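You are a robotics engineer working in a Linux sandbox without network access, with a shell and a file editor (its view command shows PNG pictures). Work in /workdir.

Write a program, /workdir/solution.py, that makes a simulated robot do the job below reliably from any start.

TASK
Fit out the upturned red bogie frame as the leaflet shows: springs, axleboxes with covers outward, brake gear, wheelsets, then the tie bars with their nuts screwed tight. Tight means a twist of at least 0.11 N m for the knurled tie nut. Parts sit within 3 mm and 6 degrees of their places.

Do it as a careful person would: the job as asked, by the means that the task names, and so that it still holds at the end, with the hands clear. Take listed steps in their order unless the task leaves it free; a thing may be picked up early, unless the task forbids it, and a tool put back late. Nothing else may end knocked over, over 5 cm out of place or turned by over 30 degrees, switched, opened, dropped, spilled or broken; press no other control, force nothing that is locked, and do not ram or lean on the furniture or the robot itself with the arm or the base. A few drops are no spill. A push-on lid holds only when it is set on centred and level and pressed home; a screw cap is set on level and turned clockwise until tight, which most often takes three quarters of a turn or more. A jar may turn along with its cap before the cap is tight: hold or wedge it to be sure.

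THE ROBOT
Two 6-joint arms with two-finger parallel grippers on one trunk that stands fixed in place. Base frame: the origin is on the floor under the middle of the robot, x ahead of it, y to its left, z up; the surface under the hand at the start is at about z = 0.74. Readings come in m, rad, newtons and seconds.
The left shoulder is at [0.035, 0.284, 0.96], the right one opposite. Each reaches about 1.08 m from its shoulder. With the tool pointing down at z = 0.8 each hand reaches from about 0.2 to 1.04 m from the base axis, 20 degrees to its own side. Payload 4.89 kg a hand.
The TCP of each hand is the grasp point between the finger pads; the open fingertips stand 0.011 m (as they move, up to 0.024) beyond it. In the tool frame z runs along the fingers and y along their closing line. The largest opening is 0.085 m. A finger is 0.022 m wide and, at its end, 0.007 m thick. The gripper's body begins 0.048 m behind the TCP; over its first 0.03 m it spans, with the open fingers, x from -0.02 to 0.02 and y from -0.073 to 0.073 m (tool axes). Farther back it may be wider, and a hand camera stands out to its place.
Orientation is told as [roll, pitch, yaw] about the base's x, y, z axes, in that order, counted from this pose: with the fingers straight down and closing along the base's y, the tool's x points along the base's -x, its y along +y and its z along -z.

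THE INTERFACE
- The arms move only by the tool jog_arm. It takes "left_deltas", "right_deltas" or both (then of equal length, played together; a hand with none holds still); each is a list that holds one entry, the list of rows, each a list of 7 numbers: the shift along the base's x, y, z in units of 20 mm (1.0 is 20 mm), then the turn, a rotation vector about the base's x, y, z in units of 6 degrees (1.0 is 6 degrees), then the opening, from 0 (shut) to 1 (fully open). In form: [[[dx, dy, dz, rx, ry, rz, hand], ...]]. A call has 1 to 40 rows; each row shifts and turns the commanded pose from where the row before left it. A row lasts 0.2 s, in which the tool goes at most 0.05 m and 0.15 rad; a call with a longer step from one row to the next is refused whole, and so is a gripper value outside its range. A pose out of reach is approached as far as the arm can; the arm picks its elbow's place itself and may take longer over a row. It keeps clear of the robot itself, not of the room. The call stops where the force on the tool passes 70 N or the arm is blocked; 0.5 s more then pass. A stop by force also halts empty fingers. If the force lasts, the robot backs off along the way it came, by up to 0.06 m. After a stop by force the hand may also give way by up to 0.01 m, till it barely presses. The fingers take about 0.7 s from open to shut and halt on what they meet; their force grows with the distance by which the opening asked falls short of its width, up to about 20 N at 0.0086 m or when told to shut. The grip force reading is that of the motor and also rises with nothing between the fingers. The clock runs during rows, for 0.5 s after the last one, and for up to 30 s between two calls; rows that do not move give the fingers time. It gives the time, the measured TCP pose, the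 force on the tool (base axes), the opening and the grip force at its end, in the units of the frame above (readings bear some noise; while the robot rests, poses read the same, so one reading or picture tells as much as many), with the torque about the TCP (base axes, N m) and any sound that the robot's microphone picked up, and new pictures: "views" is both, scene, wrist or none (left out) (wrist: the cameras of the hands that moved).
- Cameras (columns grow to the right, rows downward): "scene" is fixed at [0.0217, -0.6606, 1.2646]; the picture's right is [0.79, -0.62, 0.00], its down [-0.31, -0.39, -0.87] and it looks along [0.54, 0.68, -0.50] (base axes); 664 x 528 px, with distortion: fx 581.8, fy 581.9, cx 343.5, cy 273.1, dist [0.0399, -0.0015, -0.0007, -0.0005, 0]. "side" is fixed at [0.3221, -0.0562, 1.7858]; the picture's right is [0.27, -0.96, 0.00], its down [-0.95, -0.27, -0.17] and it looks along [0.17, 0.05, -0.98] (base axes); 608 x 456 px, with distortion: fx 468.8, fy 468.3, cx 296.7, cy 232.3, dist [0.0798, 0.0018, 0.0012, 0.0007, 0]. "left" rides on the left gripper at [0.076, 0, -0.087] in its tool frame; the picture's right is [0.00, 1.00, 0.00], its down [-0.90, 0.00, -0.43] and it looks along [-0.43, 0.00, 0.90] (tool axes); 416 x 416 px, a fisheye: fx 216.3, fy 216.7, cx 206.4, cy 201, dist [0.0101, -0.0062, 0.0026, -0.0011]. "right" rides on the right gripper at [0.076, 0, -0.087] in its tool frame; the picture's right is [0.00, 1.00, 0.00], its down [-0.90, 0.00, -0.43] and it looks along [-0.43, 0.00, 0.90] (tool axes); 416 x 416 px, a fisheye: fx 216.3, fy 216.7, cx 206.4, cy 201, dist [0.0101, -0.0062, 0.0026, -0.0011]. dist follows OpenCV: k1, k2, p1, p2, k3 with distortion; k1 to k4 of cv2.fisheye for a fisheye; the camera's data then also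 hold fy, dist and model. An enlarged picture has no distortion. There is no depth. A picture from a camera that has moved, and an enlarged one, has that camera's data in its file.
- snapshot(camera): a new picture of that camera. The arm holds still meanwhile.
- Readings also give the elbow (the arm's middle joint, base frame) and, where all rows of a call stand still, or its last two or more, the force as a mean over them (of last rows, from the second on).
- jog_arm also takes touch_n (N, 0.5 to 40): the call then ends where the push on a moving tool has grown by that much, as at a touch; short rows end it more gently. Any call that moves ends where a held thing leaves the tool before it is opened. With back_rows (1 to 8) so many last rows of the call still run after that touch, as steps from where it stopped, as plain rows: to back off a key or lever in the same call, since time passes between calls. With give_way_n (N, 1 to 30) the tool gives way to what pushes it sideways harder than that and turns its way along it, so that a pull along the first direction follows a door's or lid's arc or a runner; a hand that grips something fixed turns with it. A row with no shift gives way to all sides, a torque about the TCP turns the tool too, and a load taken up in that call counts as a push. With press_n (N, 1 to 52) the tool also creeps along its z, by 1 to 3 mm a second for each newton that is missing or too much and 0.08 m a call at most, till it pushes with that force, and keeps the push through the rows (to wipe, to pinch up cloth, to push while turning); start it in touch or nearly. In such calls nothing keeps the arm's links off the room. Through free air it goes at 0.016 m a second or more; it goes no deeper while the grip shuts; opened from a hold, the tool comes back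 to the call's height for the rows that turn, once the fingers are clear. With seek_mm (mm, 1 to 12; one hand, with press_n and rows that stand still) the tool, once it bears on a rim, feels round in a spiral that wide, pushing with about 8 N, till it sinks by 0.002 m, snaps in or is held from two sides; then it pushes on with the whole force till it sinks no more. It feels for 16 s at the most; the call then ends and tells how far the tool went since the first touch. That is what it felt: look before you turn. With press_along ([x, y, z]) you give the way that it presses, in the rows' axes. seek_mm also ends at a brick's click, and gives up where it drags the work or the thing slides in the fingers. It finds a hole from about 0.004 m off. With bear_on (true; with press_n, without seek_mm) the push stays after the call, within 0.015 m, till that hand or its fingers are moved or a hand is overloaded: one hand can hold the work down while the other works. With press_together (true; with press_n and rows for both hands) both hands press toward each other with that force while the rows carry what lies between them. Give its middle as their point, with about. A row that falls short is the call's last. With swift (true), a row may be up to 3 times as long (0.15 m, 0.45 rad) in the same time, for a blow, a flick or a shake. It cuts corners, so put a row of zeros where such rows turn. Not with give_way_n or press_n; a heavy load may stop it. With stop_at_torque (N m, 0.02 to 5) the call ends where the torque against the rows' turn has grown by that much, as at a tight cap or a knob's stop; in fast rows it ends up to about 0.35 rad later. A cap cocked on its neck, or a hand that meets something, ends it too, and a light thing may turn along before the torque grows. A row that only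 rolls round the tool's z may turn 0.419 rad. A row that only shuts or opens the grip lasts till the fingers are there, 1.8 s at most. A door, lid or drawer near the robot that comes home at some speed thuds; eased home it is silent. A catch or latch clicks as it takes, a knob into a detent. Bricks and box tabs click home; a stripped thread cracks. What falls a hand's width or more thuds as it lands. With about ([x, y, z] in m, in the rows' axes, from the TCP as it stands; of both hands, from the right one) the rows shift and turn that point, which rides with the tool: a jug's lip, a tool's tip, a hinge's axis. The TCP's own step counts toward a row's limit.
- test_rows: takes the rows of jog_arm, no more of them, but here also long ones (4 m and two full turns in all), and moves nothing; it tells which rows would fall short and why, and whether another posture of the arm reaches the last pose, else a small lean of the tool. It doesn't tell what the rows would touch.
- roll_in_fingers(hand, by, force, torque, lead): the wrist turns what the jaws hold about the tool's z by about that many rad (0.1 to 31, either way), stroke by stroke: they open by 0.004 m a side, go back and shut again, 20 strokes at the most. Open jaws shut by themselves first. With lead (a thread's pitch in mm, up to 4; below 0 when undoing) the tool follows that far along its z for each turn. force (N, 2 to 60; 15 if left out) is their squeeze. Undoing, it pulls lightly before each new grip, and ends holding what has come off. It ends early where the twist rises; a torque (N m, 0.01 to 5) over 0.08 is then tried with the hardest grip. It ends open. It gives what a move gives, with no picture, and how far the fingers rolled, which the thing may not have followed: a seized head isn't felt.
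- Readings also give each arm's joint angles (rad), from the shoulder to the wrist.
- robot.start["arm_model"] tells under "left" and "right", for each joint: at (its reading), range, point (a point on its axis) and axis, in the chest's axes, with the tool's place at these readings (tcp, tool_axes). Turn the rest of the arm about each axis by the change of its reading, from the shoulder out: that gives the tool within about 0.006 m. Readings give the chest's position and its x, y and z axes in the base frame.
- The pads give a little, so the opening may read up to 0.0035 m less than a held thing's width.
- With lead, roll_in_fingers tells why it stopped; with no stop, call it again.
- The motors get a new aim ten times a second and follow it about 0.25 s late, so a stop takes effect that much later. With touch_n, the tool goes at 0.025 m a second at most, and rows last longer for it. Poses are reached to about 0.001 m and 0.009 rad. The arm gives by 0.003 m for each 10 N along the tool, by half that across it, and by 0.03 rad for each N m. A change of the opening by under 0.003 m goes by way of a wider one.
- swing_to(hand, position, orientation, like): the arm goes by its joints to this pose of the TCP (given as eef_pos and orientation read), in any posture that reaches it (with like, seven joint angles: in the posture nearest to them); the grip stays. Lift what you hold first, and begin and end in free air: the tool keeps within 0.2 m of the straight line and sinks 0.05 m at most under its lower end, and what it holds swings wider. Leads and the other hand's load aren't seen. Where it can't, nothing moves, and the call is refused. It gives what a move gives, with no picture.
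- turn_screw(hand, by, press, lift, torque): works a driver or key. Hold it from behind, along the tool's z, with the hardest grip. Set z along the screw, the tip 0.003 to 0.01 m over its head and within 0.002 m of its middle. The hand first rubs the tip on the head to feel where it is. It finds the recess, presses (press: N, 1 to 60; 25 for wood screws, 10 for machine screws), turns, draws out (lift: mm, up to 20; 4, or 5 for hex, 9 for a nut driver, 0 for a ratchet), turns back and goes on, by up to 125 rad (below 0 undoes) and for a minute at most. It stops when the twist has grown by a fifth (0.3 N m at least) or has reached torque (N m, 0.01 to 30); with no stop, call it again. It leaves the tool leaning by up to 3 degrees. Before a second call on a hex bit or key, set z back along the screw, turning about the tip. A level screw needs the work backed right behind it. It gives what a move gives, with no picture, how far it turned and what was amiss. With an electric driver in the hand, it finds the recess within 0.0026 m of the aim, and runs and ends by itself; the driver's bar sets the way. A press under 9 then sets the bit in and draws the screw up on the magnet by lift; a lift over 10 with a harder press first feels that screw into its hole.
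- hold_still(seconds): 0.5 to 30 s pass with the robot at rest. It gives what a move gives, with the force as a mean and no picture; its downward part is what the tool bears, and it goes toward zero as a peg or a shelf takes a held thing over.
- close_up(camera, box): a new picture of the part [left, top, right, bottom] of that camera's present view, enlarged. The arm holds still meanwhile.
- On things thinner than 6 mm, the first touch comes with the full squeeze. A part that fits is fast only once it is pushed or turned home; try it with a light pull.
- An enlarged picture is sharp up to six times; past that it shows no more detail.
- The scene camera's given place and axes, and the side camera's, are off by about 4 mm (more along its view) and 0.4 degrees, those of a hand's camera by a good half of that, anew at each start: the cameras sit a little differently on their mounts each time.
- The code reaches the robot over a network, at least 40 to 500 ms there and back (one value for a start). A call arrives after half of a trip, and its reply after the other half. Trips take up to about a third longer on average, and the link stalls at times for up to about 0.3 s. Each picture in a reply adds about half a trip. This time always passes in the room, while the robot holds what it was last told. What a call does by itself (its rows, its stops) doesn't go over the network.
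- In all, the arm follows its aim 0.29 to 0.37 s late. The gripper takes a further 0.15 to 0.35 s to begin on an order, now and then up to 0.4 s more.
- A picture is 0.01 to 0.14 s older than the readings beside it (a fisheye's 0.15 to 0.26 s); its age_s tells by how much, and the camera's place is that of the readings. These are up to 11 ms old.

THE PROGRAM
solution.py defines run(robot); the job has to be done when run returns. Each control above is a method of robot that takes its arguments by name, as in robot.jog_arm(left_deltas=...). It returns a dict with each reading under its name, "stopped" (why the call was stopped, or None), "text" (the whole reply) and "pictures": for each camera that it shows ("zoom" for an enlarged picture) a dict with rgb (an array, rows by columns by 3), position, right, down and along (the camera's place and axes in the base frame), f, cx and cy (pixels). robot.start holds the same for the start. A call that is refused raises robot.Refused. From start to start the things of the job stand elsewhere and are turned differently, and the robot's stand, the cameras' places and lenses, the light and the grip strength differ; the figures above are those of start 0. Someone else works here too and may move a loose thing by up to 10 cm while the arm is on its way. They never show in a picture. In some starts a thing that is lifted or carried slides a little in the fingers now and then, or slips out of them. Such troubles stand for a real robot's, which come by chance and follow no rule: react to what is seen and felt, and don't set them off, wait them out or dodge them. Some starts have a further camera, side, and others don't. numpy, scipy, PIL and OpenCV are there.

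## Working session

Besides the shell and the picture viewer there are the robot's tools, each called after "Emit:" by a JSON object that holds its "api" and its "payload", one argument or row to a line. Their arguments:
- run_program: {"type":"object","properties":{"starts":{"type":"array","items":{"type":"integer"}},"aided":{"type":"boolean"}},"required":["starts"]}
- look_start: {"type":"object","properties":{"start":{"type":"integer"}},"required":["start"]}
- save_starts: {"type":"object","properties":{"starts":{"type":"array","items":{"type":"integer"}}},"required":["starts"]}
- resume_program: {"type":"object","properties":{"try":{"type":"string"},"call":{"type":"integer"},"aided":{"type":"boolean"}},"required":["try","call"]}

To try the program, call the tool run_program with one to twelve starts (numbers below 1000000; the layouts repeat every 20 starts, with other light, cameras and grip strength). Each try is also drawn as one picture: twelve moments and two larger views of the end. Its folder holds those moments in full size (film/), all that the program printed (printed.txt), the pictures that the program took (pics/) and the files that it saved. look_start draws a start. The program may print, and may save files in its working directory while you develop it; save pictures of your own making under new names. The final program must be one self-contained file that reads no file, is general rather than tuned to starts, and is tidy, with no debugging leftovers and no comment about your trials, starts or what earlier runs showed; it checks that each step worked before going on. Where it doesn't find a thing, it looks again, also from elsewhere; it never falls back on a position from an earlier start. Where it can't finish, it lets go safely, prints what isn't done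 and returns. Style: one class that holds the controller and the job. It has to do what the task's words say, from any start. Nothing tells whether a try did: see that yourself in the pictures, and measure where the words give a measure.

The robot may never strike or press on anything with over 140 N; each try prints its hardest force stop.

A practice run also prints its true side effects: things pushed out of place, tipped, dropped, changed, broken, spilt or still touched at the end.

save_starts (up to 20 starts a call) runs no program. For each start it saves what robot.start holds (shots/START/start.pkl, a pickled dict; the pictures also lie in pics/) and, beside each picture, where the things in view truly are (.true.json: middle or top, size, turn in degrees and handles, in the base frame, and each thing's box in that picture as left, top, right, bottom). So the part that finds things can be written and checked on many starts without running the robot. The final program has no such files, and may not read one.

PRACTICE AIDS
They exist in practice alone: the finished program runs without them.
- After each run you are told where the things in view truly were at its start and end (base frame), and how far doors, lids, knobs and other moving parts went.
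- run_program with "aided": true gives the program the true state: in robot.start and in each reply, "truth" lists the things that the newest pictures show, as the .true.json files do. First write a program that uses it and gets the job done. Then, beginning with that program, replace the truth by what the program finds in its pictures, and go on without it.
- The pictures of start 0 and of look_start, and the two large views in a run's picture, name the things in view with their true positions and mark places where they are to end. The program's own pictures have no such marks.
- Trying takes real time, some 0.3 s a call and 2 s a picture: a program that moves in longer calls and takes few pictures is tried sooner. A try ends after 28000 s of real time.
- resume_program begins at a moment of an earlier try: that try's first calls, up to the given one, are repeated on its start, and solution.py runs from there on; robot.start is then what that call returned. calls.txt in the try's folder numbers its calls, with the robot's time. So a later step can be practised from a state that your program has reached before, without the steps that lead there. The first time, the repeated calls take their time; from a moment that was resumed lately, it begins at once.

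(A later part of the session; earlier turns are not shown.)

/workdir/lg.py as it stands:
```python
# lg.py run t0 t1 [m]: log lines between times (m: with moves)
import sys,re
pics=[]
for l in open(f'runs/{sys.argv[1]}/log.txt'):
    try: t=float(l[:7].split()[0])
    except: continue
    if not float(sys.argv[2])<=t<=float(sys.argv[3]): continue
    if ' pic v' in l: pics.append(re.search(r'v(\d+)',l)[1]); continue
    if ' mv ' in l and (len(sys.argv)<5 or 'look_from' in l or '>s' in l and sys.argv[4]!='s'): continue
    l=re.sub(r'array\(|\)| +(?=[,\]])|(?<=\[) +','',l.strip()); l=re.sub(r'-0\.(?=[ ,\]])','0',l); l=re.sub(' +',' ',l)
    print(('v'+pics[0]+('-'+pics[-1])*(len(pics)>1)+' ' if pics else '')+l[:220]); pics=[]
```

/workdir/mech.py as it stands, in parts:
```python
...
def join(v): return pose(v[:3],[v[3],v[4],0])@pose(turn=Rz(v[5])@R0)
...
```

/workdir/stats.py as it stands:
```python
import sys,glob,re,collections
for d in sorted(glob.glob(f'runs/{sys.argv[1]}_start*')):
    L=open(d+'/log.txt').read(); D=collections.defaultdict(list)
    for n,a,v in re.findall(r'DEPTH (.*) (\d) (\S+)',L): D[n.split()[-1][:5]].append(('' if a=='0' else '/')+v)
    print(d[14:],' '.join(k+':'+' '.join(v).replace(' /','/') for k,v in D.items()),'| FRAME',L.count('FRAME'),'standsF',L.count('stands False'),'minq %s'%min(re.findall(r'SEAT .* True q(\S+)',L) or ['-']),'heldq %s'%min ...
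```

Emit:
{"api": "run_program", "payload": {
  "starts": [92,93,99,81,97,80,85,88,90,95,86,83]
}}

```text
start 92: the program ran to its end; ended at 2194 s after 893 calls; force stops 0; side effects: none; picture: runs/016_start92/film.png
truly, at the start (base frame, m): bogie frame middle [0.655, 0.0, 0.791], turned -90.0 degrees; yellow coil spring middle [0.806, -0.255, 0.758], turned 153.0 degrees; bronze axlebox middle [0.749, -0.379, 0.759], turned -18.0 degrees; yellow coil spring middle [0.705, -0.162, 0.758], turned 76.0 degrees; bronze axlebox middle [0.841, -0.315, 0.759], turned -175.0 degrees; yellow coil spring middle [0.511, -0.142, 0.746], turned -90.0 degrees; bronze axlebox middle [0.74, -0.433, 0.75], turned 133.0 degrees; yellow coil spring middle [0.512, -0.052, 0.746], turned -90.0 degrees; bronze axlebox middle [0.54, -0.311, 0.759], turned 0.0 degrees; wheelset middle [0.65, 0.314, 0.78], turned -90.0 degrees; tie bar middle [0.792, 0.0, 0.757], turned -90.0 degrees; blue brake beam middle [0.764, 0.255, 0.761], turned 0.0 degrees; wheelset middle [0.65, 0.214, 0.78], turned -90.0 degrees; tie bar middle [0.838, 0.0, 0.757], turned -90.0 degrees; blue brake beam middle [0.844, 0.267, 0.761], turned 12.0 degrees; brass brake link middle [0.53, -0.098, 0.753], turned 174.0 degrees
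truly, at the end (base frame, m): bogie frame middle [0.655, 0.0, 0.791], turned -90.0 degrees; yellow coil spring middle [0.719, -0.055, 0.784], turned -120.0 degrees; bronze axlebox middle [0.721, 0.055, 0.803], turned 90.0 degrees; yellow coil spring middle [0.591, -0.056, 0.784], turned 172.0 degrees; bronze axlebox middle [0.59, -0.055, 0.803], turned -90.0 degrees; yellow coil spring middle [0.719, 0.054, 0.784], turned 67.0 degrees; bronze axlebox middle [0.59, 0.054, 0.803], turned -90.0 degrees; yellow coil spring middle [0.591, 0.054, 0.784], turned 61.0 degrees; bronze axlebox middle [0.721, -0.055, 0.803], turned 90.0 degrees; wheelset middle [0.656, 0.054, 0.808], turned -90.0 degrees; tie bar middle [0.719, 0.001, 0.823], turned -90.0 degrees; blue brake beam middle [0.655, -0.017, 0.809], turned -90.0 degrees; wheelset middle [0.655, -0.056, 0.808], turned -90.0 degrees; tie bar middle [0.592, 0.0, 0.823], turned -90.0 degrees; blue brake beam middle [0.655, 0.017, 0.809], turned 90.0 degrees; brass brake link middle [0.656, 0.0, 0.814], turned 90.0 degrees
189 Trying again: the spring is no longer where it was.
740 Trying again: the brake beam slipped out.
1100 Trying again: the fingers didn't shut squarely on the tie bar.
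1147 Trying again: the tie bar has shifted in the fingers.
fitted 19

start 93: the program ran to its end; ended at 2089 s after 808 calls; force stops 0; side effects: none; picture: runs/016_start93/film.png
truly, at the start (base frame, m): bogie frame middle [0.626, 0.043, 0.791], turned 87.0 degrees; yellow coil spring middle [0.55, -0.199, 0.758], turned 131.0 degrees; bronze axlebox middle [0.634, -0.332, 0.759], turned 11.0 degrees; yellow coil spring middle [0.586, -0.282, 0.758], turned 98.0 degrees; bronze axlebox middle [0.559, -0.369, 0.75], turned -33.0 degrees; yellow coil spring middle [0.527, -0.31, 0.749], turned 107.0 degrees; bronze axlebox middle [0.716, -0.231, 0.759], turned 14.0 degrees; yellow coil spring middle [0.724, -0.31, 0.758], turned -111.0 degrees; bronze axlebox middle [0.521, -0.132, 0.754], turned -117.0 degrees; wheelset middle [0.65, 0.364, 0.78], turned -90.0 degrees; tie bar middle [0.792, 0.05, 0.757], turned -90.0 degrees; blue brake beam middle [0.826, 0.235, 0.761], turned -99.0 degrees; wheelset middle [0.65, 0.264, 0.78], turned -90.0 degrees; tie bar middle [0.904, 0.004, 0.748], turned 91.0 degrees; blue brake beam middle [0.821, 0.332, 0.761], turned -27.0 degrees; brass brake link middle [0.872, -0.297, 0.752], turned -138.0 degrees
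truly, at the end (base frame, m): bogie frame middle [0.626, 0.043, 0.791], turned 87.0 degrees; yellow coil spring middle [0.559, -0.008, 0.784], turned -147.0 degrees; bronze axlebox middle [0.695, 0.095, 0.803], turned 87.0 degrees; yellow coil spring middle [0.693, 0.095, 0.784], turned 176.0 degrees; bronze axlebox middle [0.563, 0.102, 0.803], turned -93.0 degrees; yellow coil spring middle [0.565, 0.102, 0.784], turned -159.0 degrees; bronze axlebox middle [0.557, -0.008, 0.803], turned -93.0 degrees; yellow coil spring middle [0.687, -0.014, 0.784], turned 157.0 degrees; bronze axlebox middle [0.688, -0.015, 0.803], turned 87.0 degrees; wheelset middle [0.63, 0.099, 0.808], turned -93.0 degrees; tie bar middle [0.69, 0.04, 0.823], turned -93.0 degrees; blue brake beam middle [0.625, 0.026, 0.809], turned -93.0 degrees; wheelset middle [0.624, -0.012, 0.808], turned -93.0 degrees; tie bar middle [0.563, 0.046, 0.823], turned 87.0 degrees; blue brake beam middle [0.627, 0.061, 0.809], turned 87.0 degrees; brass brake link middle [0.625, 0.043, 0.814], turned -93.0 degrees
1574 Trying again: the nut didn't come tight.
fitted 19

start 99: the program ran to its end; ended at 2089 s after 773 calls; force stops 0; side effects: none; picture: runs/016_start99/film.png
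truly, at the start (base frame, m): bogie frame middle [0.455, 0.1, 0.791], turned -90.0 degrees; yellow coil spring middle [0.323, -0.139, 0.749], turned 14.0 degrees; bronze axlebox middle [0.654, -0.087, 0.759], turned 65.0 degrees; yellow coil spring middle [0.453, -0.182, 0.758], turned 42.0 degrees; bronze axlebox middle [0.607, -0.243, 0.759], turned 12.0 degrees; yellow coil spring middle [0.369, -0.083, 0.758], turned 94.0 degrees; bronze axlebox middle [0.378, -0.261, 0.759], turned -18.0 degrees; yellow coil spring middle [0.459, -0.32, 0.749], turned -176.0 degrees; bronze axlebox middle [0.55, -0.263, 0.759], turned -137.0 degrees; wheelset middle [0.45, 0.414, 0.78], turned -90.0 degrees; tie bar middle [0.703, 0.137, 0.748], turned 90.0 degrees; blue brake beam middle [0.606, 0.179, 0.761], turned 2.0 degrees; wheelset middle [0.45, 0.314, 0.78], turned -90.0 degrees; tie bar middle [0.638, 0.1, 0.757], turned -90.0 degrees; blue brake beam middle [0.656, 0.411, 0.761], turned -47.0 degrees; brass brake link middle [0.594, 0.065, 0.754], turned 26.0 degrees
truly, at the end (base frame, m): bogie frame middle [0.455, 0.1, 0.791], turned -90.0 degrees; yellow coil spring middle [0.518, 0.155, 0.784], turned 99.0 degrees; bronze axlebox middle [0.52, 0.045, 0.803], turned 90.0 degrees; yellow coil spring middle [0.391, 0.154, 0.784], turned 121.0 degrees; bronze axlebox middle [0.39, 0.045, 0.803], turned -90.0 degrees; yellow coil spring middle [0.39, 0.045, 0.784], turned 149.0 degrees; bronze axlebox middle [0.52, 0.155, 0.803], turned 90.0 degrees; yellow coil spring middle [0.52, 0.046, 0.784], turned -174.0 degrees; bronze axlebox middle [0.39, 0.155, 0.803], turned -90.0 degrees; wheelset middle [0.455, 0.154, 0.808], turned -90.0 degrees; tie bar middle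 [0.391, 0.1, 0.823], turned 90.0 degrees; blue brake beam middle [0.455, 0.083, 0.809], turned -90.0 degrees; wheelset middle [0.455, 0.045, 0.808], turned -90.0 degrees; tie bar middle [0.518, 0.1, 0.823], turned -90.0 degrees; blue brake beam middle [0.455, 0.117, 0.809], turned 90.0 degrees; brass brake link middle [0.454, 0.1, 0.814], turned 90.0 degrees
fitted 19

start 81: the program ran to its end; ended at 2063 s after 733 calls; force stops 0; side effects: none; picture: runs/016_start81/film.png
truly, at the start (base frame, m): bogie frame middle [0.563, 0.121, 0.791], turned -84.0 degrees; yellow coil spring middle [0.583, -0.205, 0.758], turned -23.0 degrees; bronze axlebox middle [0.552, -0.293, 0.759], turned -45.0 degrees; yellow coil spring middle [0.713, -0.093, 0.758], turned -105.0 degrees; bronze axlebox middle [0.738, -0.265, 0.759], turned 20.0 degrees; yellow coil spring middle [0.437, -0.34, 0.749], turned 127.0 degrees; bronze axlebox middle [0.475, -0.153, 0.759], turned -33.0 degrees; yellow coil spring middle [0.615, -0.27, 0.758], turned 132.0 degrees; bronze axlebox middle [0.472, -0.297, 0.759], turned -6.0 degrees; wheelset middle [0.55, 0.414, 0.78], turned -90.0 degrees; tie bar middle [0.692, 0.1, 0.757], turned -90.0 degrees; blue brake beam middle [0.764, 0.249, 0.761], turned 33.0 degrees; wheelset middle [0.55, 0.314, 0.78], turned -90.0 degrees; tie bar middle [0.783, -0.017, 0.754], turned 99.0 degrees; blue brake beam middle [0.742, 0.427, 0.761], turned -92.0 degrees; brass brake link middle [0.745, -0.219, 0.754], turned 162.0 degrees
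truly, at the end (base frame, m): bogie frame middle [0.563, 0.121, 0.791], turned -84.0 degrees; yellow coil spring middle [0.62, 0.183, 0.784], turned 74.0 degrees; bronze axlebox middle [0.492, 0.169, 0.803], turned -84.0 degrees; yellow coil spring middle [0.505, 0.06, 0.784], turned -17.0 degrees; bronze axlebox middle [0.504, 0.06, 0.803], turned -84.0 degrees; yellow coil spring middle [0.493, 0.169, 0.784], turned -154.0 degrees; bronze axlebox middle [0.634, 0.074, 0.803], turned 96.0 degrees; yellow coil spring middle [0.633, 0.074, 0.784], turned 50.0 degrees; bronze axlebox middle [0.622, 0.183, 0.803], turned 96.0 degrees; wheelset middle [0.557, 0.176, 0.808], turned -84.0 degrees; tie bar middle [0.627, 0.128, 0.823], turned -84.0 degrees; blue brake beam middle [0.565, 0.104, 0.809], turned -83.0 degrees; wheelset middle [0.569, 0.066, 0.808], turned -84.0 degrees; tie bar middle [0.5, 0.115, 0.823], turned 96.0 degrees; blue brake beam middle [0.562, 0.138, 0.809], turned 96.0 degrees; brass brake link middle [0.563, 0.121, 0.814], turned 96.0 degrees
fitted 19

start 97: the program ran to its end; ended at 2006 s after 713 calls; force stops 0; side effects: none; picture: runs/016_start97/film.png
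truly, at the start (base frame, m): bogie frame middle [0.505, 0.05, 0.791], turned -90.0 degrees; yellow coil spring middle [0.417, -0.292, 0.758], turned 174.0 degrees; bronze axlebox middle [0.626, -0.172, 0.759], turned 6.0 degrees; yellow coil spring middle [0.676, -0.228, 0.758], turned -110.0 degrees; bronze axlebox middle [0.492, -0.368, 0.754], turned -37.0 degrees; yellow coil spring middle [0.383, -0.357, 0.749], turned 153.0 degrees; bronze axlebox middle [0.722, -0.272, 0.757], turned 1.0 degrees; yellow coil spring middle [0.434, -0.208, 0.758], turned 101.0 degrees; bronze axlebox middle [0.531, -0.245, 0.759], turned -2.0 degrees; wheelset middle [0.5, 0.364, 0.78], turned -90.0 degrees; tie bar middle [0.632, 0.113, 0.757], turned 82.0 degrees; blue brake beam middle [0.614, 0.305, 0.761], turned 0.0 degrees; wheelset middle [0.5, 0.264, 0.78], turned -90.0 degrees; tie bar middle [0.688, 0.05, 0.757], turned -90.0 degrees; blue brake beam middle [0.765, 0.027, 0.752], turned -7.0 degrees; brass brake link middle [0.673, -0.36, 0.751], turned 44.0 degrees
truly, at the end (base frame, m): bogie frame middle [0.505, 0.05, 0.791], turned -90.0 degrees; yellow coil spring middle [0.569, 0.106, 0.784], turned -103.0 degrees; bronze axlebox middle [0.57, -0.005, 0.803], turned 90.0 degrees; yellow coil spring middle [0.569, -0.004, 0.784], turned -22.0 degrees; bronze axlebox middle [0.57, 0.106, 0.803], turned 90.0 degrees; yellow coil spring middle [0.441, 0.106, 0.784], turned -172.0 degrees; bronze axlebox middle [0.439, 0.105, 0.803], turned -90.0 degrees; yellow coil spring middle [0.441, -0.004, 0.784], turned -171.0 degrees; bronze axlebox middle [0.439, -0.005, 0.803], turned -90.0 degrees; wheelset middle [0.505, 0.105, 0.808], turned -90.0 degrees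; tie bar middle [0.569, 0.051, 0.823], turned 90.0 degrees; blue brake beam middle [0.505, 0.033, 0.809], turned -90.0 degrees; wheelset middle [0.506, -0.005, 0.808], turned -90.0 degrees; tie bar middle [0.441, 0.051, 0.823], turned -90.0 degrees; blue brake beam middle [0.505, 0.068, 0.809], turned 90.0 degrees; brass brake link middle [0.505, 0.051, 0.814], turned 90.0 degrees
958 Trying again: the tie bar is no longer where it was.
fitted 19

start 80: the program ran to its end; ended at 2044 s after 673 calls; force stops 0; side effects: none; picture: runs/016_start80/film.png
truly, at the start (base frame, m): bogie frame middle [0.505, 0.0, 0.791], turned -90.0 degrees; yellow coil spring middle [0.554, -0.337, 0.758], turned 161.0 degrees; bronze axlebox middle [0.746, -0.249, 0.75], turned 103.0 degrees; yellow coil spring middle [0.762, -0.003, 0.749], turned 3.0 degrees; bronze axlebox middle [0.711, -0.153, 0.759], turned 162.0 degrees; yellow coil spring middle [0.524, -0.246, 0.758], turned 13.0 degrees; bronze axlebox middle [0.643, -0.161, 0.759], turned 37.0 degrees; yellow coil spring middle [0.552, -0.388, 0.758], turned 41.0 degrees; bronze axlebox middle [0.495, -0.319, 0.759], turned 58.0 degrees; wheelset middle [0.5, 0.314, 0.78], turned -90.0 degrees; tie bar middle [0.642, 0.0, 0.757], turned -90.0 degrees; blue brake beam middle [0.677, 0.186, 0.761], turned -69.0 degrees; wheelset middle [0.5, 0.214, 0.78], turned -90.0 degrees; tie bar middle [0.688, 0.0, 0.757], turned -90.0 degrees; blue brake beam middle [0.7, 0.309, 0.761], turned 141.0 degrees; brass brake link middle [0.39, -0.266, 0.754], turned 27.0 degrees
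truly, at the end (base frame, m): bogie frame middle [0.505, 0.0, 0.791], turned -90.0 degrees; yellow coil spring middle [0.569, 0.055, 0.784], turned 71.0 degrees; bronze axlebox middle [0.439, 0.055, 0.803], turned -90.0 degrees; yellow coil spring middle [0.441, 0.056, 0.784], turned 70.0 degrees; bronze axlebox middle [0.44, -0.055, 0.803], turned -90.0 degrees; yellow coil spring middle [0.441, -0.055, 0.784], turned -70.0 degrees; bronze axlebox middle [0.57, -0.055, 0.803], turned 90.0 degrees; yellow coil spring middle [0.57, -0.054, 0.784], turned -41.0 degrees; bronze axlebox middle [0.57, 0.056, 0.803], turned 90.0 degrees; wheelset middle [0.505, 0.055, 0.808], turned -90.0 degrees; tie bar middle [0.569, 0.001, 0.823], turned -90.0 degrees; blue brake beam middle [0.505, -0.017, 0.809], turned -90.0 degrees; wheelset middle [0.505, -0.055, 0.808], turned -90.0 degrees; tie bar middle [0.442, 0.001, 0.823], turned -90.0 degrees; blue brake beam middle [0.505, 0.017, 0.809], turned 90.0 degrees; brass brake link middle [0.505, 0.0, 0.814], turned 90.0 degrees
fitted 19

start 85: the program ran to its end; ended at 2004 s after 769 calls; force stops 0; side effects: none; picture: runs/016_start85/film.png
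truly, at the start (base frame, m): bogie frame middle [0.555, -0.05, 0.791], turned -90.0 degrees; yellow coil spring middle [0.58, -0.401, 0.758], turned 103.0 degrees; bronze axlebox middle [0.517, -0.493, 0.75], turned 166.0 degrees; yellow coil spring middle [0.498, -0.443, 0.758], turned 136.0 degrees; bronze axlebox middle [0.419, -0.33, 0.75], turned 89.0 degrees; yellow coil spring middle [0.717, -0.234, 0.758], turned 156.0 degrees; bronze axlebox middle [0.542, -0.332, 0.759], turned 82.0 degrees; yellow coil spring middle [0.721, -0.43, 0.758], turned 101.0 degrees; bronze axlebox middle [0.443, -0.232, 0.759], turned 12.0 degrees; wheelset middle [0.55, 0.264, 0.78], turned -90.0 degrees; tie bar middle [0.692, -0.05, 0.757], turned -90.0 degrees; blue brake beam middle [0.532, 0.329, 0.761], turned -99.0 degrees; wheelset middle [0.55, 0.164, 0.78], turned -90.0 degrees; tie bar middle [0.738, -0.05, 0.757], turned -90.0 degrees; blue brake beam middle [0.758, 0.104, 0.761], turned 74.0 degrees; brass brake link middle [0.439, -0.114, 0.754], turned 121.0 degrees
truly, at the end (base frame, m): bogie frame middle [0.555, -0.05, 0.791], turned -90.0 degrees; yellow coil spring middle [0.619, -0.104, 0.784], turned 24.0 degrees; bronze axlebox middle [0.489, 0.006, 0.803], turned -90.0 degrees; yellow coil spring middle [0.618, 0.006, 0.784], turned 66.0 degrees; bronze axlebox middle [0.62, 0.005, 0.803], turned 90.0 degrees; yellow coil spring middle [0.491, -0.105, 0.784], turned -113.0 degrees; bronze axlebox middle [0.489, -0.104, 0.803], turned -90.0 degrees; yellow coil spring middle [0.49, 0.005, 0.784], turned 25.0 degrees; bronze axlebox middle [0.621, -0.104, 0.803], turned 90.0 degrees; wheelset middle [0.556, 0.005, 0.808], turned -90.0 degrees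; tie bar middle [0.619, -0.05, 0.823], turned -90.0 degrees; blue brake beam middle [0.555, -0.032, 0.809], turned 90.0 degrees; wheelset middle [0.555, -0.105, 0.808], turned -90.0 degrees; tie bar middle [0.491, -0.051, 0.823], turned -90.0 degrees; blue brake beam middle [0.555, -0.067, 0.809], turned -90.0 degrees; brass brake link middle [0.555, -0.05, 0.814], turned 90.0 degrees
fitted 19

start 88: the program ran to its end; ended at 2062 s after 812 calls; force stops 0; side effects: none; picture: runs/016_start88/film.png
truly, at the start (base frame, m): bogie frame middle [0.555, 0.0, 0.791], turned -90.0 degrees; yellow coil spring middle [0.783, -0.158, 0.749], turned -25.0 degrees; bronze axlebox middle [0.436, 0.097, 0.759], turned -54.0 degrees; yellow coil spring middle [0.418, -0.322, 0.746], turned -91.0 degrees; bronze axlebox middle [0.73, -0.163, 0.759], turned 109.0 degrees; yellow coil spring middle [0.658, -0.115, 0.758], turned -75.0 degrees; bronze axlebox middle [0.542, -0.37, 0.759], turned 108.0 degrees; yellow coil spring middle [0.42, -0.187, 0.749], turned -39.0 degrees; bronze axlebox middle [0.429, -0.091, 0.757], turned -125.0 degrees; wheelset middle [0.55, 0.314, 0.78], turned -90.0 degrees; tie bar middle [0.692, 0.0, 0.757], turned -90.0 degrees; blue brake beam middle [0.676, 0.356, 0.761], turned 174.0 degrees; wheelset middle [0.55, 0.214, 0.78], turned -90.0 degrees; tie bar middle [0.738, 0.0, 0.757], turned -90.0 degrees; blue brake beam middle [0.768, 0.28, 0.761], turned -127.0 degrees; brass brake link middle [0.822, -0.297, 0.745], turned 7.0 degrees
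truly, at the end (base frame, m): bogie frame middle [0.555, 0.0, 0.791], turned -90.0 degrees; yellow coil spring middle [0.491, 0.055, 0.784], turned -112.0 degrees; bronze axlebox middle [0.621, -0.055, 0.803], turned 90.0 degrees; yellow coil spring middle [0.619, -0.055, 0.784], turned 13.0 degrees; bronze axlebox middle [0.62, 0.055, 0.803], turned 90.0 degrees; yellow coil spring middle [0.618, 0.055, 0.784], turned 16.0 degrees; bronze axlebox middle [0.489, 0.054, 0.803], turned -90.0 degrees; yellow coil spring middle [0.491, -0.056, 0.784], turned -123.0 degrees; bronze axlebox middle [0.49, -0.055, 0.803], turned -90.0 degrees; wheelset middle [0.556, 0.055, 0.808], turned -90.0 degrees; tie bar middle [0.619, 0.001, 0.823], turned -90.0 degrees; blue brake beam middle [0.556, 0.017, 0.809], turned 90.0 degrees; wheelset middle [0.556, -0.056, 0.808], turned -90.0 degrees; tie bar middle [0.492, 0.001, 0.823], turned -90.0 degrees; blue brake beam middle [0.555, -0.018, 0.809], turned -90.0 degrees; brass brake link middle [0.555, -0.001, 0.814], turned 90.0 degrees
231 Trying again: the spring is no longer where it was.
fitted 19

start 90: the program ran to its end; ended at 2212 s after 911 calls; force stops 0; side effects: none; picture: runs/016_start90/film.png
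truly, at the start (base frame, m): bogie frame middle [0.622, -0.021, 0.791], turned -88.0 degrees; yellow coil spring middle [0.621, -0.432, 0.749], turned 85.0 degrees; bronze axlebox middle [0.652, -0.331, 0.759], turned 59.0 degrees; yellow coil spring middle [0.554, -0.218, 0.758], turned -59.0 degrees; bronze axlebox middle [0.834, -0.166, 0.759], turned -158.0 degrees; yellow coil spring middle [0.86, -0.373, 0.758], turned 2.0 degrees; bronze axlebox middle [0.863, -0.264, 0.759], turned 105.0 degrees; yellow coil spring middle [0.738, -0.321, 0.758], turned -172.0 degrees; bronze axlebox middle [0.776, -0.425, 0.751], turned -24.0 degrees; wheelset middle [0.65, 0.314, 0.78], turned -90.0 degrees; tie bar middle [0.792, 0.0, 0.757], turned -90.0 degrees; blue brake beam middle [0.894, 0.096, 0.748], turned 7.0 degrees; wheelset middle [0.65, 0.214, 0.78], turned -90.0 degrees; tie bar middle [0.838, 0.0, 0.757], turned -90.0 degrees; blue brake beam middle [0.706, 0.405, 0.761], turned -42.0 degrees; brass brake link middle [0.587, -0.389, 0.754], turned -40.0 degrees
truly, at the end (base frame, m): bogie frame middle [0.622, -0.021, 0.791], turned -88.0 degrees; yellow coil spring middle [0.688, -0.073, 0.784], turned 52.0 degrees; bronze axlebox middle [0.558, -0.078, 0.803], turned -88.0 degrees; yellow coil spring middle [0.559, -0.078, 0.784], turned 23.0 degrees; bronze axlebox middle [0.689, -0.074, 0.803], turned 92.0 degrees; yellow coil spring middle [0.557, 0.032, 0.784], turned -84.0 degrees; bronze axlebox middle [0.686, 0.036, 0.803], turned 92.0 degrees; yellow coil spring middle [0.685, 0.037, 0.784], turned 98.0 degrees; bronze axlebox middle [0.555, 0.032, 0.803], turned -88.0 degrees; wheelset middle [0.621, 0.033, 0.808], turned -88.0 degrees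; tie bar middle [0.686, -0.018, 0.823], turned -88.0 degrees; blue brake beam middle [0.623, -0.038, 0.809], turned -89.0 degrees; wheelset middle [0.623, -0.075, 0.808], turned -88.0 degrees; tie bar middle [0.558, -0.022, 0.823], turned -88.0 degrees; blue brake beam middle [0.622, -0.004, 0.809], turned 92.0 degrees; brass brake link middle [0.623, -0.02, 0.814], turned -89.0 degrees
1475 Trying again: the nut slipped out.
fitted 19

start 95: the program ran to its end; ended at 2706 s after 1101 calls; force stops 0; side effects: none; picture: runs/016_start95/film.png
truly, at the start (base frame, m): bogie frame middle [0.555, 0.05, 0.791], turned -90.0 degrees; yellow coil spring middle [0.655, -0.381, 0.749], turned 33.0 degrees; bronze axlebox middle [0.445, -0.223, 0.759], turned -67.0 degrees; yellow coil spring middle [0.788, -0.297, 0.746], turned -93.0 degrees; bronze axlebox middle [0.706, -0.261, 0.759], turned -104.0 degrees; yellow coil spring middle [0.702, -0.33, 0.758], turned -149.0 degrees; bronze axlebox middle [0.574, -0.384, 0.75], turned -117.0 degrees; yellow coil spring middle [0.409, -0.081, 0.749], turned -84.0 degrees; bronze axlebox middle [0.447, -0.376, 0.751], turned -163.0 degrees; wheelset middle [0.55, 0.364, 0.78], turned -90.0 degrees; tie bar middle [0.692, 0.05, 0.757], turned -90.0 degrees; blue brake beam middle [0.427, 0.205, 0.759], turned -16.0 degrees; wheelset middle [0.55, 0.264, 0.78], turned -90.0 degrees; tie bar middle [0.738, 0.05, 0.757], turned -90.0 degrees; blue brake beam middle [0.715, 0.384, 0.761], turned 157.0 degrees; brass brake link middle [0.446, -0.301, 0.754], turned -28.0 degrees
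truly, at the end (base frame, m): bogie frame middle [0.555, 0.05, 0.791], turned -90.0 degrees; yellow coil spring middle [0.619, 0.105, 0.784], turned 6.0 degrees; bronze axlebox middle [0.489, -0.005, 0.803], turned -90.0 degrees; yellow coil spring middle [0.49, 0.106, 0.784], turned 140.0 degrees; bronze axlebox middle [0.621, 0.105, 0.803], turned 90.0 degrees; yellow coil spring middle [0.618, -0.005, 0.784], turned 123.0 degrees; bronze axlebox middle [0.489, 0.105, 0.803], turned -90.0 degrees; yellow coil spring middle [0.49, -0.005, 0.784], turned -1.0 degrees; bronze axlebox middle [0.62, -0.005, 0.803], turned 90.0 degrees; wheelset middle [0.554, 0.104, 0.808], turned -90.0 degrees; tie bar middle [0.618, 0.051, 0.823], turned -90.0 degrees; blue brake beam middle [0.555, 0.033, 0.809], turned -90.0 degrees; wheelset middle [0.555, -0.005, 0.808], turned -90.0 degrees; tie bar middle [0.49, 0.05, 0.823], turned -90.0 degrees; blue brake beam middle [0.555, 0.067, 0.809], turned 90.0 degrees; brass brake link middle [0.556, 0.05, 0.814], turned -90.0 degrees
412 Trying again: the spring isn't seen in its place.
551 Trying again: the axlebox is no longer where it was.
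727 Trying again: the fingers didn't shut squarely on the axlebox.
842 Trying again: the fingers didn't shut squarely on the axlebox.
890 Trying again: the fingers didn't shut squarely on the axlebox.
2396 Trying again: the nut didn't come tight.
fitted 19

start 86: the program ran to its end; ended at 2238 s after 767 calls; force stops 0; side effects: none; picture: runs/016_start86/film.png
truly, at the start (base frame, m): bogie frame middle [0.555, -0.05, 0.791], turned -90.0 degrees; yellow coil spring middle [0.418, -0.26, 0.749], turned -157.0 degrees; bronze axlebox middle [0.745, -0.37, 0.759], turned -129.0 degrees; yellow coil spring middle [0.446, 0.034, 0.758], turned -87.0 degrees; bronze axlebox middle [0.648, -0.419, 0.759], turned 139.0 degrees; yellow coil spring middle [0.416, -0.009, 0.749], turned -128.0 degrees; bronze axlebox middle [0.671, -0.352, 0.759], turned 178.0 degrees; yellow coil spring middle [0.42, -0.387, 0.749], turned 116.0 degrees; bronze axlebox middle [0.588, -0.26, 0.759], turned -77.0 degrees; wheelset middle [0.55, 0.264, 0.78], turned -90.0 degrees; tie bar middle [0.673, -0.017, 0.757], turned -92.0 degrees; blue brake beam middle [0.65, 0.24, 0.761], turned -173.0 degrees; wheelset middle [0.55, 0.164, 0.78], turned -90.0 degrees; tie bar middle [0.726, -0.082, 0.757], turned 88.0 degrees; blue brake beam middle [0.725, 0.233, 0.761], turned 17.0 degrees; brass brake link middle [0.678, -0.178, 0.754], turned -54.0 degrees
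truly, at the end (base frame, m): bogie frame middle [0.555, -0.05, 0.791], turned -90.0 degrees; yellow coil spring middle [0.49, 0.006, 0.784], turned -68.0 degrees; bronze axlebox middle [0.489, 0.006, 0.803], turned -90.0 degrees; yellow coil spring middle [0.491, -0.105, 0.784], turned -166.0 degrees; bronze axlebox middle [0.621, 0.006, 0.803], turned 90.0 degrees; yellow coil spring middle [0.619, 0.005, 0.784], turned 147.0 degrees; bronze axlebox middle [0.489, -0.104, 0.803], turned -90.0 degrees; yellow coil spring middle [0.618, -0.104, 0.784], turned -157.0 degrees; bronze axlebox middle [0.621, -0.104, 0.803], turned 90.0 degrees; wheelset middle [0.555, 0.006, 0.808], turned -90.0 degrees; tie bar middle [0.619, -0.049, 0.823], turned -90.0 degrees; blue brake beam middle [0.555, -0.067, 0.809], turned -90.0 degrees; wheelset middle [0.556, -0.105, 0.808], turned -90.0 degrees; tie bar middle [0.49, -0.05, 0.823], turned 90.0 degrees; blue brake beam middle [0.555, -0.033, 0.809], turned 90.0 degrees; brass brake link middle [0.555, -0.05, 0.814], turned -89.0 degrees
fitted 19

start 83: the program ran to its end; ended at 1813 s after 751 calls; force stops 0; side effects: none; picture: runs/016_start83/film.png
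truly, at the start (base frame, m): bogie frame middle [0.455, 0.1, 0.791], turned -90.0 degrees; yellow coil spring middle [0.346, -0.138, 0.758], turned 66.0 degrees; bronze axlebox middle [0.429, -0.181, 0.759], turned 103.0 degrees; yellow coil spring middle [0.496, -0.284, 0.758], turned 131.0 degrees; bronze axlebox middle [0.674, -0.064, 0.756], turned -20.0 degrees; yellow coil spring middle [0.554, -0.298, 0.758], turned 26.0 degrees; bronze axlebox middle [0.448, -0.131, 0.759], turned 148.0 degrees; yellow coil spring middle [0.575, -0.058, 0.758], turned -34.0 degrees; bronze axlebox middle [0.37, -0.267, 0.759], turned -108.0 degrees; wheelset middle [0.45, 0.414, 0.78], turned -90.0 degrees; tie bar middle [0.592, 0.1, 0.757], turned -90.0 degrees; blue brake beam middle [0.573, 0.453, 0.761], turned -177.0 degrees; wheelset middle [0.45, 0.314, 0.78], turned -90.0 degrees; tie bar middle [0.638, 0.1, 0.757], turned -90.0 degrees; blue brake beam middle [0.635, 0.383, 0.761], turned 167.0 degrees; brass brake link middle [0.572, -0.247, 0.754], turned 171.0 degrees
truly, at the end (base frame, m): bogie frame middle [0.455, 0.1, 0.791], turned -90.0 degrees; yellow coil spring middle [0.518, 0.155, 0.784], turned 132.0 degrees; bronze axlebox middle [0.52, 0.155, 0.803], turned 90.0 degrees; yellow coil spring middle [0.519, 0.045, 0.784], turned -149.0 degrees; bronze axlebox middle [0.389, 0.045, 0.803], turned -90.0 degrees; yellow coil spring middle [0.39, 0.155, 0.784], turned 113.0 degrees; bronze axlebox middle [0.521, 0.045, 0.803], turned 90.0 degrees; yellow coil spring middle [0.39, 0.045, 0.784], turned 25.0 degrees; bronze axlebox middle [0.389, 0.155, 0.803], turned -90.0 degrees; wheelset middle [0.454, 0.154, 0.808], turned -90.0 degrees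; tie bar middle [0.519, 0.1, 0.823], turned -90.0 degrees; blue brake beam middle [0.456, 0.082, 0.809], turned -90.0 degrees; wheelset middle [0.455, 0.045, 0.808], turned -90.0 degrees; tie bar middle [0.391, 0.1, 0.823], turned -90.0 degrees; blue brake beam middle [0.455, 0.117, 0.809], turned 90.0 degrees; brass brake link middle [0.455, 0.1, 0.814], turned 90.0 degrees
fitted 19
```

```bash
cd /workdir && cp -r src old/src_016 && cat > nuts.py <<'E'
import re,glob,sys
for f in sorted(glob.glob(f'runs/{sys.argv[1]}_*/log.txt')):
    o=[];tot=0;st=''
    for l in open(f):
        if 'ROLL' in l: tot+=float(re.search(r'rolled: ([\d.]+)',l)[1]); st='T' if 'rose to the torque' in l else '-'
        elif 'SEAT nut' in l and tot: o.append('%.1f%s h%s'%(tot,st,re.search(r'(\S+?) *\] tilt',l)[1])); tot=0
    print(f[14:16],' | '.join(o))
E
python nuts.py 016; python lg.py 016_start95 385 470 | grep -v "stands\|None" | cut -c1-140;  python lg.py 016_start95 700 960 m| grep -v "stands\|None\|release\|>t\|park" | cut -c1-150 | grep -v "mv . pick True.*gap [34][0-9]\.. .*XX" | sed 's/ e \[.*\] 0.00[0-9]//'
```

```text
80 37.6T h0.5 | 38.3T h0.5 | 37.6T h-0.2 | 37.6T h0.2
81 37.5T h-0. | 38.2T h0.2 | 38.2T h0.4 | 37.5T h0.2
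83 37.6T h0.2 | 37.6T h0.1 | 38.3T h-0.1 | 37.6T h-0.2
85 38.3T h0.4 | 38.6T h0.1 | 38.3T h-0.1 | 37.6T h0.1
86 38.2T h0.3 | 37.5T h0.5 | 38.2T h0.4 | 37.5T h0.1
88 37.5T h-0.1 | 38.2T h0.2 | 37.5T h-0.4 | 38.2T h0.5
90 38.2T h0.3 | 37.5T h0.1 | 37.5T h0.1 | 38.2T h0.3
92 38.2T h0.2 | 38.2T h0.1 | 38.2T h-0.3 | 38.2T h0.4
93 38.2T h0.4 | 38.2T h-0.1 | 18.3- h0.5 | 38.2T h-0.6 | 38.2T h0.2
95 38.2T h-0.1 | 38.2T h-0.7 | 38.2T h0.1 | 18.3- h0.3 | 38.2T h-0.6
97 37.6T h-0.2 | 38.3T h-0.5 | 38.3T h-0.1 | 38.3T h-0.4
99 38.1T h0.1 | 37.6T h-0.1 | 38.2T h0.2 | 38.2T h0.4
399.0 DEPTH spring 0 0.4
411.5 SEAT spring False q0.62 [-0.7 0.1 3.3] tilt 0.7 cpu 73
411.5 !! Trying again: the spring isn't seen in its place.
v050-051 428.3 SCAN [1, 6, 2, 1, 2, 2, 7] cpu 9 []
444.2 SEAT spring True q0.78 [0.4 0.7 -0.1] tilt 0.4 cpu 83
v054-055 455.5 ident axlebox q0.74 [446.9 -376.2 751.7] tilt 90
455.5 plan axlebox ('right', [0, 0., -1.28], [0, 0., -1.57], [-0.9, 0., 17.3], 'gap 46 margin 2.5' cpu 0.0
455.5 plan axlebox ('right', [0.6, 0, 1.57], [-0.49, 0.84, 0.52], [-0.4, 0., 19.2], 'gap 48 margin 7.0' cpu 0.2
v083-084 709.1 ident axlebox q0.71 [572.6 -384.1 750.3] tilt 0
709.1 plan axlebox ('right', [-0.18, -0.36, 1.1], [0, 0., -1.57], [0, 0.5, 24.1], 'gap 37 margin 2.5' cpu 0.6
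v085 720.4 mv r pick True [558.7 -375. 795.7] [-0.18 -0.36 1.1] gap 36.8 [-0.2, 0.1, 0.9]
725.8 mv r pick True [564.9 -380.9 772.5] [-0.18 -0.35 1.1] gap 36.8 [0.6, 0.1, 0.1]
727.4 mv r pick True [564.7 -380.9 773.5] [-0.18 -0.36 1.1] gap 25.6 [-0.7, -0.3, 3.1]
727.4 pregrasp axlebox q0.84 [0.6 -0.3 0] [0. 0. -0.1]
727.4 !! Trying again: the fingers didn't shut squarely on the axlebox.
v086-087 739.9 ident axlebox q0.72 [571.3 -383.5 749.9] tilt 0
749.5 SEAT axlebox False q0.19 [1. 0.7 16.2] tilt 2.2 cpu 117
v090-091 758.2 ident axlebox q0.75 [704.5 -260.6 759.2] tilt 0
758.2 plan axlebox ('right', [0., 0, 1.32], [0, 0., -1.57], [0, 0.5, 20.1], 'gap 39 margin 7.0' cpu 0.0
v092 764.6 mv r pick True [707.4 -262.7 804.] [0 0 1.33] gap 39.1 [0.2, -0.5, 0.3]
770.1 mv r pick True [706. -260.2 779.6] [0 0 1.32] gap 39.1 [0.1, 0.2, -0.8]
772.1 mv r pick True [705.9 -260.2 779.6] [0 0 1.32] gap 23.1 [0.2, 0.4, -0.3]
772.1 pregrasp axlebox q0.80 [0.9 -0.1 0.] [0. 0. -0.2]
v093 778.4 held axlebox q0.71 [0 -0.6 -0.4] [0 -0.1 0]
781.2 mv r insert True [620.6 105.1 847.9] [0 0 -1.58] gap 22.8 [0.0, 0.1, -1.1]
792.2 mv r insert False [620.8 104.6 823.8] [0 0 -1.57] gap 22.8 [-0.2, -0.4, 1.3] TOUCH
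792.2 DEPTH axlebox 0 1.0
803.7 SEAT axlebox True q0.74 [0.6 0.2 -0.1] tilt 0.5 cpu 119
v096-097 812.9 ident nut q0.12 [724.3 -345.4 756.7] tilt 90
812.9 ident axlebox q0.10 [715.8 -342.3 758.9] tilt 180
v098-099 825.9 ident axlebox q0.66 [571.2 -383.5 750.2] tilt 0
825.9 plan axlebox ('right', [-0.18, -0.36, 1.1], [0, 0., 1.57], [0, 0.6, 24.1], 'gap 37 margin 2.5' cpu 0.6
v100 837.1 mv r pick True [554.4 -375.9 793.4] [-0.18 -0.35 1.1] gap 37.1 [0.4, 0.7, -0.7]
840.5 mv r pick True [564.2 -378.9 771.3] [-0.18 -0.35 1.1] gap 37.1 [-0.2, -0.3, 0.9]
842.2 mv r pick True [564.1 -378.6 772.5] [-0.19 -0.35 1.1] gap 25.6 [-0.5, -0.4, 3.5]
842.2 pregrasp axlebox q0.84 [0.6 -0.5 0] [0. 0 0.]
842.2 !! Trying again: the fingers didn't shut squarely on the axlebox.
v101-102 855.3 ident axlebox q0.76 [570.1 -383.2 750.3] tilt 0
864.9 SEAT axlebox False q0.20 [0.6 -0.4 2.5] tilt 0.5 cpu 129
v105-106 874.3 ident axlebox q0.79 [570. -383.1 750.2] tilt 0
874.3 plan axlebox ('right', [-0.18, -0.36, -2.05], [0, 0., -1.57], [0, -0.6, 24.1], 'gap 37 margin 2.5' cpu 0.5
v107 884.0 mv r pick True [552.6 -374.8 795.8] [-0.18 -0.35 -2.04] gap 37.7 [0.1, 0.1, -0.5]
888.4 mv r pick True [562. -378.9 773.3] [-0.18 -0.35 -2.04] gap 37.7 [1.2, -0.3, -0.6]
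890.2 mv r pick True [562.1 -378.8 774.4] [-0.18 -0.36 -2.04] gap 25.3 [1.2, 0.2, 2.9]
890.2 pregrasp axlebox q0.78 [0.3 0.3 0] [0 0 0.1]
890.2 !! Trying again: the fingers didn't shut squarely on the axlebox.
v108-109 903.3 ident axlebox q0.71 [568.3 -382. 750.] tilt 0
913.6 SEAT axlebox False q0.32 [0.7 0.3 2.9] tilt 1.0 cpu 133
v112-113 923.0 ident axlebox q0.77 [568.3 -382.1 750.3] tilt 0
923.0 plan axlebox ('right', [-0.23, -0.11, 1.08], [-0.15, 0., 1.57], [0, 0.6, 24.1], 'gap 31 margin 2.0' cpu 0.5
v114 932.3 mv r pick True [564.4 -371.3 796.5] [-0.22 -0.11 1.08] gap 30.7 [0.0, 1.7, 0.3]
938.8 mv r pick True [566.8 -376.7 773.6] [-0.22 -0.11 1.08] gap 30.7 [0.1, -0.9, 1.4]
940.8 mv r pick True [566.8 -376.6 774.1] [-0.23 -0.1 1.08] gap 24.2 [-0.6, 0.1, 1.1]
940.8 pregrasp axlebox q0.83 [0.5 -0.3 0.] [0. 0. 0]
v115 945.6 held axlebox q0.48 [0 -0.7 -0.2] [0 0 0.1]
948.4 mv r insert True [488.3 108.6 852.4] [-0.15 0 1.57] gap 24.2 [0.9, -0.8, -1.1]
957.6 mv r insert False [489.6 108.7 844.3] [-0.15 0 1.57] gap 23.0 [2.7, -0.2, -1.2] TOUCH
957.6 DEPTH axlebox 0 17.4
959.2 mv r insert True [487.1 108.5 883.7] [-0.15 0. 1.57] gap 23.0 [-0.2, -0.2, -0.8]
```

```bash
cd /workdir && python lg.py 016_start92 1075 1250 m| grep -v "stands\|None\|release\|>t\|park" | cut -c1-150 | sed 's/ e \[.*\] 0.00[0-9]//'; python stats.py 016 | grep -o "^[0-9]*\|[a-z]*:[^a-z]*/[^a-z|]*" | tr '\n' ' '
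```

```text
1080.8 SEAT tie bar True q0.55 [1.2 0.4 -0.2] tilt 1.7 cpu 118
v146-147 1088.0 ident tie bar q0.59 [838.6 -0.3 756.8] tilt 0
1088.0 plan tie bar ('left', [0, -0.4, -1.57], [0, 0, -1.57], [0., 0, 27.9], 'gap 20 margin 2.0' cpu 0.6
v148 1094.6 mv l pick True [819.7 3. 805.6] [0 -0.4 -1.57] gap 19.8 [-0.3, 0.2, -0.1]
1098.8 mv l pick True [829.2 -0.7 784.] [0 -0.4 -1.57] gap 19.8 [-0.4, 0.5, -0.5]
1100.5 mv l pick False [829.3 -0.8 789.4] [0 -0.4 -1.57] gap 1.3 [-3.4, 1.5, 10.3] STOP ["left joints allow a turn about the tool's
1100.5 pregrasp tie bar q0.51 [0.2 0.3 0.] [0 0. 0.1]
1100.5 !! Trying again: the fingers didn't shut squarely on the tie bar.
v149-150 1112.8 ident tie bar q0.61 [838.5 -0.2 757.1] tilt 0
1120.6 SEAT tie bar False q0.26 [0.7 -1.3 -1.3] tilt 1.7 cpu 121
v153-154 1128.8 ident tie bar q0.62 [838.3 -0.3 757.] tilt 0
1128.8 plan tie bar ('left', [0, -0.4, 1.57], [0, 0, 1.57], [0., 0, 27.9], 'gap 20 margin 2.0' cpu 0.7
v155 1137.8 mv l pick True [821. 0. 805.2] [0 -0.4 1.57] gap 20.4 [-0.2, -0.2, -0.7]
1142.1 mv l pick True [830.1 -0.8 783.4] [0 -0.4 1.57] gap 20.4 [-0.3, -0.7, -0.5]
1143.6 mv l pick True [830. -0.8 783.5] [0 -0.4 1.57] gap 13.1 [-0.6, -0.1, 0.6]
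1143.6 pregrasp tie bar q0.57 [0.8 -0.1 0] [0 0. -0.1]
v156-157 1147.0 held tie bar q0.19 [1.4 1. -6.] [0 0.1 0.4]
1147.0 !! Trying again: the tie bar has shifted in the fingers.
1158.9 mv l set_down False [790.5 -0.9 787.3] [0 0. 1.57] gap 12.7 [0.0, 0.0, 0.0] TOUCH
v158-159 1174.2 ident tie bar q0.59 [786. -0.5 756.7] tilt 0
1182.1 SEAT tie bar False q0.26 [1.1 0.4 3.7] tilt 5.5 cpu 127
v162-163 1189.7 ident tie bar q0.60 [786.3 -0.5 756.5] tilt 0
1189.7 plan tie bar ('left', [0, 0., -1.57], [0, 0, -1.57], [0., 0, 23.9], 'gap 26 margin 2.5' cpu 0.0
v164 1197.7 mv l pick True [785.8 -0.4 804.5] [0. 0. -1.57] gap 26.3 [0.5, 0.4, 0.2]
1201.0 mv l pick True [786.7 -3.1 783.4] [0. 0. -1.57] gap 26.3 [-0.4, -0.5, 0.0]
1204.6 mv l pick True [786.6 -1.3 782.2] [0. 0. -1.57] gap 12.0 [-0.4, 1.0, 0.0]
1204.6 pregrasp tie bar q0.44 [0.1 -0.4 0.] [0 0. -0.1]
v165-166 1207.8 held tie bar q0.61 [0.1 0.4 -0.9] [0. 0.1 0.]
1209.9 mv l insert True [590.2 -0.5 867.6] [0. 0. -1.57] gap 12.0 [0.3, -0.3, -2.1]
1216.9 mv l insert False [591.2 -1.4 848.1] [0 0 -1.57] gap 12.0 [-0.2, 0.1, -0.9] TOUCH
1216.9 DEPTH tie bar 0 0.6
1228.2 SEAT tie bar True q0.55 [0.2 -1. 0.8] tilt 2.2 cpu 130
v169-170 1240.4 ident nut q0.79 [522.7 -195.4 747.4] tilt 90
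1240.4 plan nut ('right', [0.08, -0.6, 0.13], [-0.05, 0.97, 0.05], [-0.1, 0., 24.3], 'gap 31 margin 7.0' cpu 0.9
80 81 sprin:0.0 2.1 0.0 10.3/-0.2  axleb:0.8 -0.0 7.4/0.3 0.3  nut:5.4/5.9/0.1 -0.5 0.3 1.1  83 axleb:16.2/15.9/-0.2 -1.4 1.6 -0.6  nut:-0.2 6.1/0.6 0.2 -0.1  85 sprin:-0.9 11.8/0.7 -0.1 -0.2  axleb:11.5/0.6 15.3/16.0/-1.9 0.6 18.1/1.1  86 88 sprin:0.1 10.9/0.0 -0.7 -0.1  axleb:0.7 15.6/14.4/14.6/14.0/14.3/-0.8 -1.0 -0.8  link:11.0/0.5  90 sprin:-0.6 0.5 11.0/11.0/-0.0 -1.6  92 93 95 axleb:0.6 0.0 1.0 17.4/19.0/1.2  nut:0.4 2.4 1.1 5.5/-2.6 4.6/0.0  97 99 sprin:0.4 -0.0 11.4/-0.1 -0.4  axleb:0.1 -0.4 15.7/-0.9 -0.2  beam:-0.7 13.9/-0.3  
```

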